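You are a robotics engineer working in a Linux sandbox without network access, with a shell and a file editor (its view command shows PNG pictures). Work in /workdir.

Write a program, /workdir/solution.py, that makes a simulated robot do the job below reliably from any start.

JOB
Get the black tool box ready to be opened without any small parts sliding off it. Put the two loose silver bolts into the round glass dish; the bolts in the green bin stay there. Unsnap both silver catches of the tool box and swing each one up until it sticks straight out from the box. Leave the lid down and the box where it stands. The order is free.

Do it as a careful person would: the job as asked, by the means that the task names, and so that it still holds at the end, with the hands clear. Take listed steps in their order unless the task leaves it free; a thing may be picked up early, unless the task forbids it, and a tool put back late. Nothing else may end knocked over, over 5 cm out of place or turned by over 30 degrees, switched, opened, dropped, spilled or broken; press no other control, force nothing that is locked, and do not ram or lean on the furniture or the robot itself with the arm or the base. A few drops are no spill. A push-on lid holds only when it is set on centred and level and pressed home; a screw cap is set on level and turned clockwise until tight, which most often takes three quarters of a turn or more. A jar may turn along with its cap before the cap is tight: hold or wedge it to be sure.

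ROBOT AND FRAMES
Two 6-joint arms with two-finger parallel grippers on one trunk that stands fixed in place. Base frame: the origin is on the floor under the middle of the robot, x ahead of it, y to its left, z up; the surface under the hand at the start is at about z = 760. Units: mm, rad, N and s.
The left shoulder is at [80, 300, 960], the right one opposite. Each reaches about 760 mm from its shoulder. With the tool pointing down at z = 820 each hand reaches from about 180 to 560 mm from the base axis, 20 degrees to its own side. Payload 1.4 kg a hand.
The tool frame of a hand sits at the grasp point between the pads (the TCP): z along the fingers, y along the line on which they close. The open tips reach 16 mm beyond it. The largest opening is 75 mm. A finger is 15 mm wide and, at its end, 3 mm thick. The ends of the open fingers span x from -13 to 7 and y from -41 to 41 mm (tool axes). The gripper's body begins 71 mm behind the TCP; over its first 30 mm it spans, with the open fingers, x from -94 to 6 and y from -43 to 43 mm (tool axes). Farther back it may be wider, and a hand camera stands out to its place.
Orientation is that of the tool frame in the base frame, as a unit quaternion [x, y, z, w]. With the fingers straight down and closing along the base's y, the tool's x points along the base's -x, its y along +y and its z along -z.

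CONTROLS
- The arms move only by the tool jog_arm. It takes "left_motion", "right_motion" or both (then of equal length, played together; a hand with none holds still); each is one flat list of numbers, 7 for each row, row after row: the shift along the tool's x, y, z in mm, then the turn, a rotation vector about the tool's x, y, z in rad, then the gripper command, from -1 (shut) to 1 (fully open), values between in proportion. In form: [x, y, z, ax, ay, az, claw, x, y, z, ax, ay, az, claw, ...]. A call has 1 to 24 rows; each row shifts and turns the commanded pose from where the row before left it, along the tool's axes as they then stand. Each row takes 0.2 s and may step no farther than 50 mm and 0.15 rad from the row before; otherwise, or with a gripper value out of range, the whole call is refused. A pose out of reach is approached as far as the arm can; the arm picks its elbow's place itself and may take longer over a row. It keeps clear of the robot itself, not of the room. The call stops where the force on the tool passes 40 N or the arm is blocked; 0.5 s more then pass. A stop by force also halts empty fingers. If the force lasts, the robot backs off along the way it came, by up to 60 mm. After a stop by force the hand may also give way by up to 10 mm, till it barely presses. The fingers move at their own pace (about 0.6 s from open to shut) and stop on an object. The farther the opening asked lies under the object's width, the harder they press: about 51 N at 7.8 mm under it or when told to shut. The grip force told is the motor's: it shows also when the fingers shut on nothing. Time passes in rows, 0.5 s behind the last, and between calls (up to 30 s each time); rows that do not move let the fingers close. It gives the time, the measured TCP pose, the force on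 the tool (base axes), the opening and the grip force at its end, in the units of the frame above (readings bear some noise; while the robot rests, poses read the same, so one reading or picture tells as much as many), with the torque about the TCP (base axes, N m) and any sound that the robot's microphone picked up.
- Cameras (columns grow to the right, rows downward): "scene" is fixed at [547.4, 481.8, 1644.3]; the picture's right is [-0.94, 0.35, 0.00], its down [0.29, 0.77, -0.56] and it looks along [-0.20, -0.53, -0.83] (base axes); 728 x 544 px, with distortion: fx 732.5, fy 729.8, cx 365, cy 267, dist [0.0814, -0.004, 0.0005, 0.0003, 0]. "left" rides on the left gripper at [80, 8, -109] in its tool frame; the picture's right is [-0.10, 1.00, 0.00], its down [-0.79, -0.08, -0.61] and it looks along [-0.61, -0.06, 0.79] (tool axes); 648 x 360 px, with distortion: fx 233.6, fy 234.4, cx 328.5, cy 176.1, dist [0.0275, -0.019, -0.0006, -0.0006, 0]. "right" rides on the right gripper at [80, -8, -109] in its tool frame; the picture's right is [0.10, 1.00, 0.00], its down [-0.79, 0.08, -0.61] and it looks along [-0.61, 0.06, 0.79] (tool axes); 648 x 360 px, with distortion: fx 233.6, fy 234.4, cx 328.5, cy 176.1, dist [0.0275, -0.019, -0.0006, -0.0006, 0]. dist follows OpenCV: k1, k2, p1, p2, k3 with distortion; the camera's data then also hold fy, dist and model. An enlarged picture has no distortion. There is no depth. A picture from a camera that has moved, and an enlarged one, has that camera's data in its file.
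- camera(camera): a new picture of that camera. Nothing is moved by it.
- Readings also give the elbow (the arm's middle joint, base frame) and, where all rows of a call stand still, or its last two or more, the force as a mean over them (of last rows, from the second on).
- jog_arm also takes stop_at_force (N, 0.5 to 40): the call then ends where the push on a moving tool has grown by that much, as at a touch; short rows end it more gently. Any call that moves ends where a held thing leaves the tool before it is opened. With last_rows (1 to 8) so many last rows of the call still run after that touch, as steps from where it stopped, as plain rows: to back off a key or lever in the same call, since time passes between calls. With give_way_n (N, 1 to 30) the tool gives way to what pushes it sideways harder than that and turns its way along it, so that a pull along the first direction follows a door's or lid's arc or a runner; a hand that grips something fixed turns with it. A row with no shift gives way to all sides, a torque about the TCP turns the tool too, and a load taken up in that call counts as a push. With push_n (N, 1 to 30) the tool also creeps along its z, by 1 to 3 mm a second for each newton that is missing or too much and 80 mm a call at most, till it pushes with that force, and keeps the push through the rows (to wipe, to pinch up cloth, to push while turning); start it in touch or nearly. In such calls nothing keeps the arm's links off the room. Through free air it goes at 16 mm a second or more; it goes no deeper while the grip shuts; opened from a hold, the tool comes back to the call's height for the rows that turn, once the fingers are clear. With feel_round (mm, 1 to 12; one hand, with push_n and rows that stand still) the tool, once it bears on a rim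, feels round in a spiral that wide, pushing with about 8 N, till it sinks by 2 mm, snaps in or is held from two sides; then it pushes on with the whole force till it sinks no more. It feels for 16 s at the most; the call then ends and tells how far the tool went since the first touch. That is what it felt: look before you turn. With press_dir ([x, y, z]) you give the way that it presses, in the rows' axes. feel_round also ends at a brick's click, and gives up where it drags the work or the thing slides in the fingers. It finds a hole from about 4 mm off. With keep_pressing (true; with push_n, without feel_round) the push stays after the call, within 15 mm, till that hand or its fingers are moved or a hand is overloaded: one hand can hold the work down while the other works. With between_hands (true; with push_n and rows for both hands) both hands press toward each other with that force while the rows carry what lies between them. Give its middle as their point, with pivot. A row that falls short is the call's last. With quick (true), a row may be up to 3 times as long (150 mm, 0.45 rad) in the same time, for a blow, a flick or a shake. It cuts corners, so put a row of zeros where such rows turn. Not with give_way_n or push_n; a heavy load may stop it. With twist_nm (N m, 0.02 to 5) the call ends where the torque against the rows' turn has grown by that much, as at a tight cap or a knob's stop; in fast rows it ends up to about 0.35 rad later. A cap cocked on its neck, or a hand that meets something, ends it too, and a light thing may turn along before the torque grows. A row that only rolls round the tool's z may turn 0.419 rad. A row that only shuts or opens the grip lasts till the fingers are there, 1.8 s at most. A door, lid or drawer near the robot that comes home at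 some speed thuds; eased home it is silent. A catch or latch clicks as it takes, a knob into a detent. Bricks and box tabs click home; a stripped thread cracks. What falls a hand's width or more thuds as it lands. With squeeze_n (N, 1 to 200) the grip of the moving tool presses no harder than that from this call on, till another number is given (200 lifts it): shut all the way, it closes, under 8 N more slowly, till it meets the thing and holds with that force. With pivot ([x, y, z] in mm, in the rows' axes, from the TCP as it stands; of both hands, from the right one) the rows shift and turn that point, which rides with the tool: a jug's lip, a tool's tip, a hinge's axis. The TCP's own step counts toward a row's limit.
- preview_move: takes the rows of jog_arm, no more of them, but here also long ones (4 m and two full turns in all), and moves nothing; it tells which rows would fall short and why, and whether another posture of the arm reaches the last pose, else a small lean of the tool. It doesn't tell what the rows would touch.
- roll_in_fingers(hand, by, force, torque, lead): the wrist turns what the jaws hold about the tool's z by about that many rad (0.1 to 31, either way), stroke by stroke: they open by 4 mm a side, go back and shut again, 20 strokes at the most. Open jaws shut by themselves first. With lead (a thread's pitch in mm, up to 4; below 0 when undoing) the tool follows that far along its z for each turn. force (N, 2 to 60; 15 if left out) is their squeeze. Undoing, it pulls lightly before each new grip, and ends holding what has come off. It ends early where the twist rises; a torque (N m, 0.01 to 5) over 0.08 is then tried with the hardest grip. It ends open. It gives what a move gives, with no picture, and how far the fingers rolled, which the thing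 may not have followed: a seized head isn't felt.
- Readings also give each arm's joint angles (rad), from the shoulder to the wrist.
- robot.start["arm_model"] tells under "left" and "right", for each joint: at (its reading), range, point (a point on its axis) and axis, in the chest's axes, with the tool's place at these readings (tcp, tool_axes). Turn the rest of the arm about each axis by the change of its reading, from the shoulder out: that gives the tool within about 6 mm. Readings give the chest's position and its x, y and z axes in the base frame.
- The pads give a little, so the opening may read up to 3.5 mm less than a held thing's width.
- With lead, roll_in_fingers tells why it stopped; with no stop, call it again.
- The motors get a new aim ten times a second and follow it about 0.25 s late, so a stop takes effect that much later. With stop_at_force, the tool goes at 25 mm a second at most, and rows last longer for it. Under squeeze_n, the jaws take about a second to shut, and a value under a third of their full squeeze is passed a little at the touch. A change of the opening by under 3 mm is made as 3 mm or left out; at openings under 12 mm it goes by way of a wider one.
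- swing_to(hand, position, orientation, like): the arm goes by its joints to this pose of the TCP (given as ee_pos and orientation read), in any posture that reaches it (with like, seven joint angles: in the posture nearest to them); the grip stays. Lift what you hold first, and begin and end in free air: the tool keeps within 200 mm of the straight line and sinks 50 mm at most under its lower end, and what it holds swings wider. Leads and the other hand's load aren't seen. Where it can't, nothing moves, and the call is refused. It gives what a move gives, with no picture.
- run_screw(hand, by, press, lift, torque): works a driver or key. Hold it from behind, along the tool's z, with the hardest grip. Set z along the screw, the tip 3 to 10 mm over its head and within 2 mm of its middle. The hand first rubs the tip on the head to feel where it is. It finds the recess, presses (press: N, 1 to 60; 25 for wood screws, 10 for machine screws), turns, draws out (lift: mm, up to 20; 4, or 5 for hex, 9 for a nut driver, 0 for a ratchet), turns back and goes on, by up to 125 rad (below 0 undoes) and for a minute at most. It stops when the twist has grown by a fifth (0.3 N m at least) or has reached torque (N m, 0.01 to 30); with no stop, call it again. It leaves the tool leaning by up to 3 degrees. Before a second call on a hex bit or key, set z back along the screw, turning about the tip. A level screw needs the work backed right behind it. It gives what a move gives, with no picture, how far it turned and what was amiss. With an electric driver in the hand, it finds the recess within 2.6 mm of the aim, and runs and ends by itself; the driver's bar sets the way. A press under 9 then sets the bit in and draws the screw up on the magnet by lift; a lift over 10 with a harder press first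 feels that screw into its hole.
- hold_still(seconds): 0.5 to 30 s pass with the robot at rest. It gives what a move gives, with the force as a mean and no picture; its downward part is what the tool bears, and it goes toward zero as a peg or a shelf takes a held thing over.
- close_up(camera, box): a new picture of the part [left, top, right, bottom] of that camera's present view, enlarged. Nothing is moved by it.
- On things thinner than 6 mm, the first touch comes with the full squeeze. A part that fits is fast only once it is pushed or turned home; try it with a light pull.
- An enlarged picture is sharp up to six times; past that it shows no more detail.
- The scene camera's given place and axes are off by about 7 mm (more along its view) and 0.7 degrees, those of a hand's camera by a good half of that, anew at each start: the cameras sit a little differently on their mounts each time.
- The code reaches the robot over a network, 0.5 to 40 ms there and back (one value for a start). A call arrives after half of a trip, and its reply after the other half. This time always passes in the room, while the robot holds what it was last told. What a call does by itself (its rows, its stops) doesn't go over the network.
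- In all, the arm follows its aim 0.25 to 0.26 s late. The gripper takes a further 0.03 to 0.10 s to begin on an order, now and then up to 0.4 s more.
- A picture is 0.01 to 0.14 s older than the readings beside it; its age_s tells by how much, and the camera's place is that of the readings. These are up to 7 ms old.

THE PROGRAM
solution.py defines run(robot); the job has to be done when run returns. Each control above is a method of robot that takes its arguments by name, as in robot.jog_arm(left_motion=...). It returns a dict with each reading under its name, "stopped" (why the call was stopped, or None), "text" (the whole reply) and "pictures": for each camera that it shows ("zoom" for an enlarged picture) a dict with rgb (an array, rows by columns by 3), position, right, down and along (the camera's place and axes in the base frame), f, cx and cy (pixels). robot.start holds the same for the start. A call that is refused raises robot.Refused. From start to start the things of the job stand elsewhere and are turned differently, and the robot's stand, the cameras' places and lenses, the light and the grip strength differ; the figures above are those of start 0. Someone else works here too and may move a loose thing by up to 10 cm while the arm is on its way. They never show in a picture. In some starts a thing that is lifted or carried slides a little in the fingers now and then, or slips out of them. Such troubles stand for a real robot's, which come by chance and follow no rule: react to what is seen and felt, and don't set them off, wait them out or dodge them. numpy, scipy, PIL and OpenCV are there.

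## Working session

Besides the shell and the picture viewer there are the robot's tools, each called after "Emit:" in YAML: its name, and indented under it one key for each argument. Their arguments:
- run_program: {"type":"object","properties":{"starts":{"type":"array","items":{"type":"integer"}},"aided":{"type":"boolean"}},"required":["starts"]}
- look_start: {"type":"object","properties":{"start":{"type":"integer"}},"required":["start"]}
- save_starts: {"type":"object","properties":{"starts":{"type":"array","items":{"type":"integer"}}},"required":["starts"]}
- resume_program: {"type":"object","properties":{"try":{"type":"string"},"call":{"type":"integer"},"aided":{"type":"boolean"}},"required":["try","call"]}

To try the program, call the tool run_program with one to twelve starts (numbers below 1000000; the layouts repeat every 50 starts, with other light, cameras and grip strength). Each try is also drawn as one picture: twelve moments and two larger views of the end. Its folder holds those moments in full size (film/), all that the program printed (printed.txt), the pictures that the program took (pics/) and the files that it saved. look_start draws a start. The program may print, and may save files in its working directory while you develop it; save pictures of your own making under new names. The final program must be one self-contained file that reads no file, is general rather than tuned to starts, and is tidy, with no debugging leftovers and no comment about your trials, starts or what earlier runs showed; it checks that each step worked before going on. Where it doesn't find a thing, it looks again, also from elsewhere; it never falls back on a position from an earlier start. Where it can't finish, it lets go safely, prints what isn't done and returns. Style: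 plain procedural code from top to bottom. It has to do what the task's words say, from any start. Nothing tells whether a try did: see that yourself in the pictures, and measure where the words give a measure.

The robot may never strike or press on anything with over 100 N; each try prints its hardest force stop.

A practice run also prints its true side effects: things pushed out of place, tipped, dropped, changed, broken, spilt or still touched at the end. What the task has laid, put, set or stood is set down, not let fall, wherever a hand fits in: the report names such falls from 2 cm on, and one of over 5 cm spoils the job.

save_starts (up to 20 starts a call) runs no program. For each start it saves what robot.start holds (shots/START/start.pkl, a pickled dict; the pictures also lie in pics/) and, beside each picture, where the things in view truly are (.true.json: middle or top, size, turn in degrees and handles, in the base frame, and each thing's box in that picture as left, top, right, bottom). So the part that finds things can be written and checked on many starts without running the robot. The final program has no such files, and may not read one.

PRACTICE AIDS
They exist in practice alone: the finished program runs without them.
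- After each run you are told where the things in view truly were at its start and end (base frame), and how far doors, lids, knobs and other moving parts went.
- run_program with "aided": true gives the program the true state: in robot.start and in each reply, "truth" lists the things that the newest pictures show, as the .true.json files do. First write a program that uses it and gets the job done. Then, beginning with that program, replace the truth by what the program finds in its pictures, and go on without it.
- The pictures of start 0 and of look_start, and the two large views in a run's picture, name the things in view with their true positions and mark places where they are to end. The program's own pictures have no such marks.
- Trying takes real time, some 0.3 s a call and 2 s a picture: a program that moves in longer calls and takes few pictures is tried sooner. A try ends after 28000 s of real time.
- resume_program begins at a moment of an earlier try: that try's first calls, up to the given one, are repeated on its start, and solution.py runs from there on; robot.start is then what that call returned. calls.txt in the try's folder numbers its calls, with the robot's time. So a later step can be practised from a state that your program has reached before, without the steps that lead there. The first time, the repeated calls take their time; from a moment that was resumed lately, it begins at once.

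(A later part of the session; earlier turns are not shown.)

```bash
cd /workdir; cat dev/see.py dev/find.py
```

```text
# ---------------------------------------------------------------- looking
def start_job(robot):
    """Find the box in the scene picture and each hand camera's place from the fingers that it sees."""
    start = robot.start
    job = {"robot": robot, "reading": start, "bolts": [], "laid": [], "dish": None, "misses": [], "doubts": [],
           "let go": np.zeros(3), "catches": {side: 0.0 for side in HANDS}}
    job["scene"] = {"x": np.r_[620, 0, TABLE_Z, np.zeros(13)],
                    "cov": np.diag(np.r_[80, 130, 2, 0.15, [1e-4] * 6, 5, 5, 8, [0.009] * 3] ** 2)}
    view = make_view(start["pictures"]["scene"])
    found = register(view, job["scene"], box_edges(camera_pose(view, job["scene"]["x"])[0], HANDS))
    job["scene_view"] = dict(view, pose=camera_pose(view, job["scene"]["x"]))
    box_spread = [12, 12, 2, 0.012] if found else [80, 130, 2, 0.15]
    for name in HANDS:
        model = start["arm_model"][name]
        arm = {"name": name, "opening": 75.0, "lead": np.zeros(6), "load": [], "calibrated": False, "limits": np.array(model["range"])[JOINTS],
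               "root": np.add(start["chest position"], np.multiply(model["point"][0], [1, 1, 0])),
               "x": np.r_[job["scene"]["x"][BOX_PART], np.zeros(12)],
               "cov": np.diag(np.r_[box_spread, [0.015] * 3, [0.05] * 3, 3.5, 3.5, 5.5, [0.005] * 3] ** 2)}
        arm["aim"] = joints(job, arm)
        view = make_view(start["pictures"][name])
        view.update(arm=arm, q=arm["aim"])
        register(view, arm, finger_edges(opening_of(job, arm)), in_tool=True)
        arm["lens"] = camera_pose(view, np.zeros(16), in_tool=True)[0]
        job[name] = arm
    return job


def hand_view(job, arm, picture):
    """A hand camera's picture, with the gripper marked as blocking the view."""
    view = make_view(picture)
    view.update(arm=arm, q=joints(job, arm))
    pose, half = camera_pose(view, arm["x"], in_tool=True), opening_of(job, arm) / 2
    for side in (-1, 1):
        for part in ([(9, 0, 16), (9, 3, 16), (-9, 0, 16), (9, 21, -50), (9, 0, -50), (-60, 0, -50)],
                     [(9, 21, -50), (9, 0, -50), (-60, 0, -50), (9, 34, -71), (9, 0, -90), (-94, 0, -62)]):
            hide(view, (np.array(part) + [0, half, 0]) * [1, side, 1], pose, 3)
    hide(view, corners(np.array([[-94, -70, -95], [12, 70, -68]])), pose, 3)
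    return view



def look(job, arm):
    """A new picture from a hand's camera; the box's edges in it refine where the hand is."""
    job["reading"] = job["robot"].hold_still(seconds=0.5)
    view = hand_view(job, arm, job["robot"].camera(camera=arm["name"])["pictures"][arm["name"]])
    arm["cov"] = arm["cov"] + np.diag(np.r_[0.6, 0.6, 0, 0.001, [0.0025] * 6, np.zeros(6)] ** 2)
    view["placed"] = register(view, arm, box_edges(camera_pose(view, arm["x"])[0], shut_catches(job)))
    view["pose"] = camera_pose(view, arm["x"])
    return view


def enlarge(job, camera, view, points):
    """An enlarged picture of the part of a view that shows these points."""
    pixels, size = project(view, points), np.array(view["clear"].shape[::-1])
    low = np.clip(pixels.min(0) - 12, 0, size - 60)
    high = np.clip(pixels.max(0) + 12, low + 60, size)
    return job["robot"].close_up(camera=camera, box=[int(v) for v in (*low, *high)])["pictures"]["zoom"]


def look_closer(job, arm, view, centre, size):
    zoom = hand_view(job, arm, enlarge(job, arm["name"], view, corners(centre + np.array([[-size, -size, 0], [size, size, 25]]))))
    return dict(zoom, pose=camera_pose(zoom, arm["x"]))


def look_at_lid(job):
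    """The lid in an enlarged picture of the scene camera; None if the box is not recognised in it."""
    scene = job["scene"]
    view = make_view(enlarge(job, "scene", job["scene_view"], corners(BOX)[1::2]))
    scene["cov"] = scene["cov"] + np.diag(np.r_[3, 3, 0, 0.01, np.zeros(12)] ** 2)
    placed = register(view, scene, box_edges(camera_pose(view, scene["x"])[0], shut_catches(job)))
    return dict(view, pose=camera_pose(view, scene["x"])) if placed else None


def shut_catches(job):
    return [side for side in HANDS if job["catches"][side] < 4]


# ---------------------------------------------------------------- finding bolts and the dish
def floor_plan(area, height, step):
    """A grid of points (rows along y, columns along x) over area = (x0, y0, x1, y1)."""
    x, y = np.meshgrid(np.arange(area[0], area[2] + 1.0, step), np.arange(area[1], area[3] + 1.0, step))
    return np.stack([x, y, np.full_like(x, height)], axis=-1)


def surface_hits(view, height):
    """For each pixel, the point where its sight line meets the level surface at height."""
    rows, columns = view["clear"].shape
    flat = (np.dstack(np.meshgrid(np.arange(columns), np.arange(rows))) - view["centre"]) / view["focal"]
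    r2 = (flat ** 2).sum(2, keepdims=True)
    flat = flat / (1 + r2 * (view["dist"][0] + view["dist"][1] * r2))
    eye, rays = view["pose"][0], np.dstack([flat, np.ones((rows, columns))]) @ view["pose"][1].T
    return eye + rays * np.abs(eye[2] - height) / np.maximum(-rays[..., 2:], 1e-3)


def surface_masks(view, height):
    """The pixels that show the lid or the table, and those where nothing of the box or the hand is in front."""
    eye, hits = view["pose"][0], surface_hits(view, height)
    clear = view["clear"] > 0
    for part in HANDLE + [[-1.5], [1.5]] if height == LID_Z else [BOX + [[-14, -4, -4], [4, 4, 4]]]:
        clear &= ~passes_through(eye, hits, part)
    limits = BOX[1, :2] - 3 if height == LID_Z else 900
    return clear & np.all(np.abs(hits[..., :2]) < limits, axis=-1), np.float32(clear)


def pixels_of(view, points):
    """Pixels for an array of points with three axes."""
    return project(view, points.reshape(-1, 3)).reshape(*points.shape[:2], 2)


def scale_at(view, point):
    """Pixels for each mm at a point."""
    return view["focal"][0] / np.linalg.norm(point - view["pose"][0])


def disc(radius):
    return cv2.getStructuringElement(cv2.MORPH_ELLIPSE, (2 * max(1, int(round(radius))) + 1,) * 2)


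def masked_blur(values, mask, sigma):
    weight = mask.astype(np.float32)
    return cv2.GaussianBlur(values * weight, (0, 0), sigma) / np.maximum(cv2.GaussianBlur(weight, (0, 0), sigma), 1e-3)


def metal_evidence(view, mask, scale):
    """From -1 to 1, how much a pixel looks like a bolt: streaked or bright, where lid and shadows are smooth."""
    grey = cv2.GaussianBlur(view["image"].mean(2), (0, 0), 0.6)
    kernel = disc(2 * scale)
    streaks = cv2.morphologyEx(grey, cv2.MORPH_CLOSE, kernel) - cv2.morphologyEx(grey, cv2.MORPH_OPEN, kernel)
    level = max(6.0, 3 * np.median(streaks[mask]))
    filled = np.where(mask, grey, masked_blur(grey, mask, 12 * scale))
    ground = cv2.medianBlur(np.uint8(np.clip(filled, 0, 255)), 2 * min(int(22 * scale), 100) + 1)
    streaked = np.where(mask, np.clip(1.5 * np.log(streaks / level + 1e-3), -1, 1), -1).astype(np.float32)
    bright, shaded = np.clip((grey - ground) / 30 - 0.3, 0, 0.7), np.clip((ground - grey) / 40 - 0.3, 0, 1)
    evidence = cv2.morphologyEx(streaked, cv2.MORPH_CLOSE, disc(3 * scale)) + bright - shaded
    return (np.clip(evidence, -1, 1) * mask).astype(np.float32)


def bolt_turn(yaw):
    """The axes of a lying bolt, which rests on its head and on the end of its shank."""
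    return turn(2, yaw) @ turn(1, 0.07)


def bolt_model(eye):
    """For an eye in the bolt's frame: its visible edges, and weighted points on and around its shank."""
    side = unit(np.cross([1, 0, 0], eye))
    rows = [edge_points(np.array([-22, 0, 0]) + r * side, np.array([30, 0, 0]) + r * side, 14) for r in (-5, 5)]
    angles = np.arange(7) * np.pi / 3
    hexagon = HEAD_RADIUS * np.column_stack([0 * angles, np.cos(angles), np.sin(angles)])
    facing_eye = [(a + b) @ (eye - (a + b) / 2) > 0 for a, b in zip(hexagon[:-1], hexagon[1:])]
    for k in range(6):
        if facing_eye[k] or facing_eye[k - 1]:
            rows.append(edge_points(hexagon[k] + [-29, 0, 0], hexagon[k] + [-22, 0, 0], 2))
        for x, end_seen in ((-29, eye[0] < -29), (-22, eye[0] > -22)):
            if facing_eye[k] or end_seen:
                rows.append(edge_points(hexagon[k] + [x, 0, 0], hexagon[k + 1] + [x, 0, 0], 2))
        if facing_eye[k] or eye[0] > 29:
            rows.append(edge_points(0.55 * hexagon[k] + [29, 0, 0], 0.55 * hexagon[k + 1] + [29, 0, 0], 1))
    edges = np.vstack(rows)
    spots = [(x, r, 1.0) for x in range(-20, 29, 4) for r in (-2.5, 0, 2.5)]
    spots += [(x, r, -0.5) for x in range(-8, 29, 4) for r in (-9, 9)] + [(38, r, -1.0) for r in (-3, 0, 3)]
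    spots += [(x, r, 1.0) for x in (-27, -23) for r in (-8, -5, 5, 8)] + [(-40, r, -1.0) for r in (-6, -3, 0, 3, 6)]
    spots = np.array([(x, *(r * side[1:]), weight) for x, r, weight in spots])
    edges = edges[~passes_through(eye, edges[:, :3], np.array([[-28.5, -7, -7], [-22.5, 7, 7]]))]
    return edges, spots


def prepare_outlines(view, scale):
    """Bring out the sharp edges of a view, and not the soft ones of shadows, given its pixels for each mm."""
    view["reach"] = max(1.0, 0.6 * scale)
    fine, coarse = (cv2.GaussianBlur(view["image"], (0, 0), width * view["reach"]) for width in (0.6, 2.5))
    view["sharp"] = fine - 0.7 * coarse


def edge_fit(view, clear, pos, axes, edges, level):
    """From 0 to 1, how much contrast lies across a model's edges at each of many poses."""
    pixels = pixels_of(view, place_points(pos, axes, edges[:, :3]))
    along = view["reach"] * unit(pixels_of(view, place_points(pos, axes, edges[:, :3] + edges[:, 3:])) - pixels)
    across = along @ [[0, 1], [-1, 0]]
    step, drift = (np.linalg.norm(sample(view["sharp"], pixels + d) - sample(view["sharp"], pixels - d), axis=-1)
                   for d in (across, along))
    contrast = np.maximum(step - drift, 0)
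    seen = sample(clear, pixels) > 0.99
    return np.where(seen, contrast ** 2 / (contrast ** 2 + level ** 2), 0.3).mean(1)


def fit_bolt(view, clear, evidence, spot, yaw):
    """The bolt that best fits the picture near a spot, with its head at either end."""
    fits = []
    for heading in (yaw, yaw + np.pi):
        edges, spots = bolt_model((view["pose"][0] - spot) @ bolt_turn(heading))

        def pose_of(trials):
            return spot + trials[..., :2] @ turn(2, heading).T[:2], bolt_turn(heading + trials[..., 2])

        def cost_of(trials):
            pos, axes = pose_of(trials)
            pixels = pixels_of(view, place_points(pos, axes, spots[:, :3]))
            cover = sample(evidence, pixels) @ spots[:, 3] / np.abs(spots[:, 3]).sum()
            return -edge_fit(view, clear, pos, axes, edges, 7) - 0.4 * cover

        best, cost = best_choice(cost_of, (-20, -6, -0.25), (20, 6, 0.25), 8000)
        fits.append({"pos": pose_of(best)[0], "yaw": heading + best[2], "score": -cost})
    return max(fits, key=lambda bolt: bolt["score"])


def refit_bolt(view, bolt):
    """The small shift across the line of sight that lays a known bolt on the picture, and how well it fits."""
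    eye, clear = view["pose"][0], surface_masks(view, bolt["floor"])[1]
    prepare_outlines(view, scale_at(view, bolt["pos"]))
    edges = bolt_model((eye - bolt["pos"]) @ bolt_turn(bolt["yaw"]))[0]
    left = unit(np.cross(UP, bolt["pos"] - eye))
    across = np.array([left, np.cross(unit(bolt["pos"] - eye), left)])

    def cost_of(trials):
        fit = edge_fit(view, clear, bolt["pos"] + trials[:, :2] @ across, bolt_turn(bolt["yaw"] + trials[:, 2]), edges, 7)
        return 0.002 * (trials[:, :2] ** 2).sum(1) - fit

    best, cost = best_choice(cost_of, (-8, -7, -0.12), (8, 7, 0.12), 6000)
    return best[:2] @ across, -cost


def match_bolts(view, clear, evidence, area, height, limit):
    """Up to limit bolts in an area, the likeliest first."""
    grid = floor_plan(area, height + BOLT_AXIS_Z, 1.0)
    plan = sample(evidence, pixels_of(view, grid))
    yaws, strokes, found = np.radians(np.arange(0, 180, 7.5)), [], []
    offsets = floor_plan((-27, -27, 27, 27), 0, 1.0)
    for yaw in yaws:
        stroke = np.all(np.abs(offsets @ turn(2, yaw))[..., :2] <= [26, 3.5], axis=-1)
        strokes.append(np.float32(stroke / stroke.sum()))
    while len(found) < limit:
        scores = np.array([cv2.filter2D(plan, -1, stroke, borderType=cv2.BORDER_CONSTANT) for stroke in strokes])
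        k, row, column = np.unravel_index(scores.argmax(), scores.shape)
        if scores.max() < 0.05:
            break
        bolt = fit_bolt(view, clear, evidence, grid[row, column], yaws[k])
        found.append(dict(bolt, floor=height))
        for taken in (bolt, {"pos": grid[row, column], "yaw": yaws[k]}):
            plan = np.where(bolt_distance(grid, taken) < 4, np.minimum(plan, 0), plan)
    found.sort(key=lambda bolt: -bolt["score"])
    return [bolt for k, bolt in enumerate(found) if all(bolt_distance(bolt["pos"], b) > 3 for b in found[:k])]


def colourfulness(view, bolt):
    """How much the colour varies over a bolt's shank, or leans to blue; bare metal is an even grey."""
    side = unit(np.cross(bolt_axis(bolt), view["pose"][0] - bolt["pos"]))
    shank = np.linspace(-20, 27, 12)[:, None, None] * bolt_axis(bolt) + np.linspace(-2.5, 2.5, 5)[:, None] * side
    tones = np.log(sample(cv2.GaussianBlur(view["image"], (0, 0), 1), pixels_of(view, bolt["pos"] + shank)) + 1)
    blue, green = (np.percentile(tones @ mix, (10, 90)) for mix in ([-1, 0, 1], [-0.5, 1, -0.5]))
    return np.ptp(blue) + np.ptp(green) + max(blue[1], 0)


def find_bolts(view, area, height, limit):
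    """The bolts that a view shows in an area of the lid, the table or the dish's floor."""
    surface, clear = surface_masks(view, height)
    if surface.sum() < 500:
        return []
    scale = scale_at(view, np.r_[np.add(area[:2], area[2:]) / 2, height])
    prepare_outlines(view, scale)
    found = match_bolts(view, clear, metal_evidence(view, surface, scale), area, height, limit)
    return [dict(bolt, colour=colourfulness(view, bolt)) for bolt in found]


def dish_outline(view, centres, margin):
    """Pixels around the outline of dishes at these centres, a margin outside of it."""
    angles = np.linspace(0, 2 * np.pi, 40, endpoint=False)
    outward = np.column_stack([np.cos(angles), np.sin(angles), 0 * angles])
    wall_seen = (view["pose"][0] - centres) @ outward.T > DISH_RADIUS
    return pixels_of(view, centres[:, None] + (DISH_RADIUS + margin) * outward + DISH_HEIGHT * ~wall_seen[..., None] * UP)


def find_dish(view, area):
    """The centre of the dish's base and how sure it is: the glass is paler than the wood all around its outline."""
    image = cv2.GaussianBlur(view["image"], (0, 0), 0.7)
    pale, clear = np.minimum(image[..., 2] / (image[..., 0] + 1), 1), surface_masks(view, 0)[1]

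    def fit(centres, margin, full):
        inside, outside = (dish_outline(view, centres, side * margin) for side in (-1, 1))
        seen = np.minimum(sample(clear, inside), sample(clear, outside)) > 0.99
        return (np.clip((sample(pale, inside) - sample(pale, outside)) / full, -1, 1) * seen).mean(1)

    centres = floor_plan(area, 0, 4.0).reshape(-1, 3)
    centre = centres[fit(centres, 6, 0.15).argmax()]
    centre = centre + best_choice(lambda shift: -fit(centre + shift, 1.5, 0.3), (-9, -9, -8), (9, 9, 8), 3000)[0]
    return centre, fit(centre[None], 3, 0.12)[0]


def find_catch_angle(view, side):
    """How many degrees a catch is swung up, and how well its outline fits there."""
    hinge = catch_point(side, 0, np.zeros(3))
    edges = np.vstack(catch_edges(side, 0)) - np.r_[hinge, 0, 0, 0]
    prepare_outlines(view, scale_at(view, hinge))

    def cost_of(trials):
        fit = edge_fit(view, view["clear"], hinge + trials[:, 1:], turn(1, np.radians(trials[:, 0])), edges, 10)
        return 0.003 * (trials[:, 1:] ** 2).sum(1) - fit

    best, cost = best_choice(cost_of, (0, -4, -4, -4), (105, 4, 4, 4), 12000)
    return best[0], -cost
```

```bash
cd /workdir; cat dev/plan.py
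```

```text
# ---------------------------------------------------------------- choosing poses
def short_of(value, wanted, scale):
    return (np.maximum(wanted - value, 0) / scale) ** 2


def outward(arm):
    return -1.0 if arm["name"] == "right" else 1.0


def bearing_of(arm, point):
    root = into_box(arm["x"], arm["root"], np.eye(3))[0]
    return np.degrees(np.arctan2(point[1] - root[1], point[0] - root[0]))


def reach_cost(arm, pos, axes):
    """A cost for poses near the end of the arm's reach or of a joint's range; very high beyond."""
    yaw = turn(2, arm["x"][3])
    true, stretch = inverse(arm, pos @ yaw.T + arm["x"][:3], yaw @ axes)
    room = np.minimum(true - arm["limits"][:, 0], arm["limits"][:, 1] - true) - np.abs(arm["x"][JOINT_PART])
    cost = short_of(stretch, 10, 5) + short_of(room, 0.2, 0.15).sum(-1)
    return cost + short_of(stretch, 1.5, 0.1) + short_of(room, 0.06, 0.005).sum(-1)


def with_costly_part(cost, count, rest_of):
    """Add a part that is slow to reckon to the count lowest costs, and rule out the others."""
    best = np.argsort(cost)[:count]
    total = cost + 1e4
    total[best] = cost[best] + rest_of(best)
    return total


def reaching(arm, point, heading, tilt, roll):
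    """Tool axes with the heading counted from the way to a point; steep fingers may head any way."""
    return facing(bearing_of(arm, point) + heading * np.interp(tilt, (0, 40), (3, 1)), tilt, roll)


def plan_view(job, arm, target, radius, distance, heading, tilt):
    """A pose from which the hand's camera sees a disc around a target, as near as can be to the one wished."""
    wish, leeway = np.array([heading, tilt, 0, 0, distance]), np.array([55, 30, 50, 0.4, 0.5 * distance])
    rim = target + radius * turn(2, np.arange(6) * np.pi / 3)[..., 0] + 8 * UP

    def pose_of(trials):
        axes = facing(trials[..., 0], trials[..., 1], trials[..., 2])
        sight = unit(np.multiply.outer(trials[..., 3], [0, 1, 0]) + [-0.33, 0, 1]) * trials[..., 4:]
        return target - (axes @ (sight + arm["lens"])[..., None])[..., 0], axes

    def cost_of(trials):
        pos, axes = pose_of(trials)
        cost = 10 * (((trials - wish) / leeway) ** 2).sum(1) + reach_cost(arm, pos, axes) + short_of(pos[:, 2], 90, 10)
        cost += 5 * passes_through((pos + axes @ arm["lens"])[:, None], rim, BOX).sum(1)
        return with_costly_part(cost, 400, lambda k: short_of(clearance(job, arm, pos[k], axes[k], 75), 35, 3))

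    best, cost = best_choice(cost_of, wish - leeway * [1, 1, 1, 1, 0.5], wish + leeway, 4000)
    return pose_of(best) if cost < 45 else None


def pinch_pose(bolt, axes, along, aside, opening):
    """TCP for taking a bolt at a place along it, with the lower fingertip on the surface under it."""
    close = axes[..., 1] * np.where(axes[..., 2:, 1] < 0, -1, 1)
    slope, sideways = close[..., 2], unit(close * [1, 1, 0])
    down = unit(close * slope[..., None] - [0, 0, 1])
    corner = 0.5 + 6.5 * np.clip(4 * (down * axes[..., 0]).sum(-1), -1, 1)
    tip = axes[..., 0] * corner[..., None] + axes[..., 2] * 16
    drop = np.maximum(6 * axes[..., 2, 0], -7 * axes[..., 2, 0]) - 16 * axes[..., 2, 2]
    tip_height = drop + slope * (SHANK_RADIUS + 3) + tip[..., 2]
    # With a sloping pinch, the lower finger goes a little past the bolt's place to be sure to get under it.
    past = (BOLT_AXIS_Z - tip_height) * slope / np.sqrt(1.001 - slope ** 2) + 3 * slope
    pos = bolt["pos"] + np.multiply.outer(along, bolt_axis(bolt)) + sideways * (past + aside)[..., None] - tip
    pos[..., 2] = bolt["floor"] + drop + slope * (opening / 2 + 3)
    return pos


def held_place(bolt, pos, axes, along):
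    """The middle and the axis of a bolt in the tool's frame once the pads have shut on it."""
    grip = ((bolt["pos"] + np.multiply.outer(along, bolt_axis(bolt)) - pos)[..., None, :] @ axes)[..., 0, :]
    axis = unit(bolt_turn(bolt["yaw"])[:, 0] @ axes * [1, 0, 1])
    return grip * [1, 0, 1] - np.asarray(along)[..., None] * axis, axis


def tried_before(job, bolt, axes):
    """A cost for hand poses like those with which this bolt was missed where it lies."""
    return sum(4.0 * (np.linalg.norm(place - bolt["pos"]) < 12) * (0.25 + ((axes * tried).sum((1, 2)) > 2.9))
               for place, tried in job["misses"])


def plan_pinch(job, arm, bolt):
    """The best way for an arm to take a bolt; pads that close on a steep slope squeeze it out."""
    def cost_of(trials):
        along, aside, opening = trials[:, 3:].T
        axes = reaching(arm, bolt["pos"], *trials[:, :3].T)
        slope = np.degrees(np.arcsin(np.abs(axes[:, 2, 1])))
        skew = np.degrees(np.arcsin(np.abs(unit(axes[:, :, 1] * [1, 1, 0]) @ bolt_axis(bolt))))
        wide, shut = (pinch_pose(bolt, axes, along, aside, width) for width in (opening, 2 * SHANK_RADIUS))
        cost = (slope / 25) ** 2 + (skew / 22) ** 2 + ((along + 2) / 14) ** 2 + (trials[:, 1] / 80) ** 2
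        cost += short_of(-slope, -32, 3) + short_of(-skew, -32, 4) + (aside / 3) ** 2 + ((opening - 34) / 20) ** 2
        cost += reach_cost(arm, wide, axes) + tried_before(job, bolt, axes)

        def tightness(k):
            gap = np.minimum(clearance(job, arm, wide[k], axes[k], opening[k], [bolt], tips_down=True),
                             clearance(job, arm, shut[k], axes[k], 2 * SHANK_RADIUS, [bolt], tips_down=True))
            room = bolt_distance(place_points(wide[k], axes[k], hand_spheres(arm, opening[k])[0]), bolt).min(-1)
            middle, axis = held_place(bolt, shut[k], axes[k], along[k])
            head = np.linalg.norm(FINGER[FINGER[:, 1] == 0] - (middle - 24 * axis)[:, None], axis=-1).min(-1)
            return (short_of(gap, 10, 3) + short_of(gap, 2, 0.5) + short_of(room, 8, 3) + short_of(room, 2, 0.5)
                    + short_of(head - HEAD_RADIUS, 5, 2))

        return with_costly_part(cost, 1500, tightness)

    best, cost = best_choice(cost_of, (-55, 0, -118, -14, -6, 16), (55, 75, 118, 24, 6, 44), 40000)
    axes = reaching(arm, bolt["pos"], *best[:3])
    return {"arm": arm, "bolt": bolt, "axes": axes, "along": best[3], "aside": best[4], "opening": best[5],
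            "pos": pinch_pose(bolt, axes, *best[3:]), "cost": cost}


def plan_drag(job, arm, bolt):
    """A shift that slides a bolt clear of things: to the front of the lid, or into the open on the table."""
    on_lid = bolt["floor"] == LID_Z
    goal = np.array([-50, 145 * outward(arm)]) if on_lid else bolt["pos"][:2]
    low, high = ((-55, -150), (60, 150)) if on_lid else (goal - 60, goal + 60)
    spheres, shares = np.array(bolt_spheres(bolt["pos"], bolt_axis(bolt))), np.linspace(0, 1, 15)

    def cost_of(ends):
        shifts = shares[:, None] * ((ends - bolt["pos"][:2]) @ np.eye(3)[:2])[:, None]
        points = spheres[:, :3] + shifts[:, :, None]
        walls = np.inf if on_lid else cuboid_distance(points, BOX)
        gaps = (np.minimum(things_distance(job, points, [bolt]), walls) - spheres[:, 3]).min(-1)
        needed = np.minimum(gaps[:, :1] - 1 + 0.1 * np.linalg.norm(shifts, axis=-1), 12)
        return (((ends - goal) / 50) ** 2).sum(1) + short_of(gaps[:, -1], 40, 20) + short_of(gaps, needed, 1).sum(1)

    return np.r_[best_choice(cost_of, low, high, 2000)[0] - bolt["pos"][:2], 0]


def rake_pose(bolt, axes, along, beyond, opening):
    """TCP for resting the back of the lower finger on a bolt, with its tip so far beyond the place of touch."""
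    sole = np.stack([0.5 - 6.5 * np.clip(4 * axes[..., 2, 0], -1, 1),
                     -np.sign(axes[..., 2, 1]) * (opening / 2 + 3.5), 16 - beyond], axis=-1)
    top = bolt["pos"] + np.multiply.outer(along, bolt_turn(bolt["yaw"])[:, 0]) + SHANK_RADIUS * UP
    return top - (axes @ sole[..., None])[..., 0]


def plan_rake(job, arm, bolt):
    """The best way for an arm to slide a bolt that lies awkwardly to a better place, or part of the way there."""
    drag = plan_drag(job, arm, bolt)
    ridge = FINGER[(FINGER[:, 1] > 0) & (FINGER[:, 0] == 7) & (FINGER[:, 2] < 0)]

    def cost_of(trials):
        along, beyond, opening, share = trials[:, 3:].T
        axes = reaching(arm, bolt["pos"], *trials[:, :3].T)
        pos, shift = rake_pose(bolt, axes, along, beyond, opening), np.outer(share, drag)
        cost = (axes[:, 2, 0] / 0.45) ** 2 + ((along + 4) / 18) ** 2 + ((beyond - 10) / 4) ** 2 + (opening / 60) ** 2
        cost += ((trials[:, 1] - 55) / 30) ** 2 + short_of(np.abs(axes[:, 2, 1]), 0.5, 0.05) + 8 * (1 - share)
        cost += short_of(np.linalg.norm(shift, axis=1), 30, 2) + tried_before(job, bolt, axes)
        cost += reach_cost(arm, pos, axes) + reach_cost(arm, pos + shift, axes)
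        # A first, quick look at whether the back of the lower finger gets past the handle.
        back = ridge + np.multiply.outer(opening, [[0, 0.5, 0]])
        back[..., 1] *= -np.sign(axes[:, 2:, 1])
        cost += short_of(cuboid_distance(place_points(pos, axes, back), HANDLE_BLOCK).min(1), 4, 1)

        def tightness(k):
            gap = np.min([clearance(job, arm, pos[k] + part * shift[k] - 2 * UP, axes[k], opening[k], [bolt], True)
                          for part in (0, 0.25, 0.6, 1)], axis=0)
            return short_of(gap, 9, 3) + short_of(gap, 2, 0.5)

        return with_costly_part(cost, 1200, tightness)

    best, cost = best_choice(cost_of, (-60, 35, -118, -27, 3, 0, 0.25), (60, 82, 118, 27, 14, 70, 1), 60000)
    axes = reaching(arm, bolt["pos"], *best[:3])
    return {"arm": arm, "bolt": bolt, "axes": axes, "opening": best[5], "drag": best[6] * drag,
            "pos": rake_pose(bolt, axes, *best[3:6]), "cost": cost}


def plan_hover(job, move):
    """A place over the start of a move from which the hand's camera shows the bolt between the fingers."""
    arm, bolt, axes = move["arm"], move["bolt"], move["axes"]
    points = bolt["pos"] + np.outer(np.linspace(-27, 27, 7), bolt_axis(bolt))
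    near = above(arm, move["pos"], axes, 16)

    def cost_of(shifts):
        pos = move["pos"] + shifts
        eye = (pos + axes @ arm["lens"])[:, None]
        rays = (points - eye) @ axes
        slant = rays[..., 0] / rays[..., 2]
        cost = (((shifts - 45 * UP) / 40) ** 2).sum(1) + 0.3 * reach_cost(arm, pos, axes)
        cost += (short_of(slant, -0.54, 0.06) + short_of(-slant, 0.08, 0.04) + 6 * hidden_by_box(eye, points, 2)
                 + short_of(unit(eye - points)[..., 2], 0.45, 0.12)).mean(1)

        def tightness(k):
            gaps = [clearance(job, arm, place, axes, move["opening"]) for place in (pos[k], (pos[k] + near) / 2)]
            return short_of(gaps[0], 18, 4) + short_of(gaps[1], 8, 2)

        return with_costly_part(cost, 200, tightness)

    return move["pos"] + best_choice(cost_of, (-90, -70, 25), (50, 70, 130), 3000)[0]


def bolt_spheres(middle, axis):
    """Rows of centre and radius that cover a bolt, head first."""
    return [(*(middle + along * axis), radius) for along, radius in ((-23, HEAD_RADIUS), (-8, 6), (8, 6), (24, 6))]


def plan_release(job, arm, place, aside):
    """TCP and tool axes that lay the held bolt down near a place, as level and as clear of everything as can be."""
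    load = np.array(arm["load"])[:, :3]
    axis, middle = unit(load[-1] - load[0]), load.mean(0)
    centres, radii = hand_spheres(arm, RELEASE_OPENING)
    low = centres[:, 2] > -35

    def pose_of(trials):
        axes = reaching(arm, place, *trials[..., :3].T)
        pos = place - axes @ middle + trials[..., 3:] @ np.eye(3)[:2]
        pos[..., 2] = place[2] - (axes[..., 2, :] @ centres[low].T - radii[low]).min(-1)
        return pos, axes

    def cost_of(trials):
        pos, axes = pose_of(trials)
        cost = (np.degrees(np.arcsin(axes[:, 2] @ axis)) / 8) ** 2 + (trials[:, 1] / 60) ** 2 + (trials[:, 2] / 120) ** 2
        cost += (np.degrees(np.arcsin(axes[:, 2, 1])) / 25) ** 2 + reach_cost(arm, pos, axes)
        cost += reach_cost(arm, pos + 45 * UP, axes)
        cost += short_of(np.abs(np.cross(axes @ axis, axes @ middle + pos - place)[:, 2]), aside, 2)

        def tightness(k):
            gap = np.minimum(clearance(job, arm, pos[k], axes[k], RELEASE_OPENING, tips_down=True),
                             clearance(job, arm, pos[k] + 12 * UP, axes[k], RELEASE_OPENING, tips_down=True))
            return short_of(gap, 10, 2.5) + short_of(gap, 2, 1)

        return with_costly_part(cost, 2000, tightness)

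    return pose_of(best_choice(cost_of, (-55, 0, -118, -20, -20), (55, 70, 118, 20, 20), 40000)[0])


def above(arm, pos, axes, height):
    """A place at a height above pos, drawn in toward the shoulder as far as the reach demands."""
    inward = unit((into_box(arm["x"], arm["root"], np.eye(3))[0] - pos) * [1, 1, 0])
    places = pos + height * UP + np.outer(np.arange(0, 60, 2), inward)
    return places[solve(arm, places, axes, spare=2.0)[1].argmax()]


def plan_lift(job, arm, pos, axes):
    """Where to lift a bolt to: up and, if there is room, away from the front edge, over which it could be lost."""
    inward = above(arm, pos + [max(0, -45 - pos[0]), 0, 0], axes, 45)
    way = np.linspace(pos, inward, 7)
    gaps = clearance(job, arm, way, axes, 2 * SHANK_RADIUS, tips_down=True)
    return inward if arm["load"] and gaps[1:].min() > min(gaps[0], 12) else above(arm, pos, axes, 45)
```

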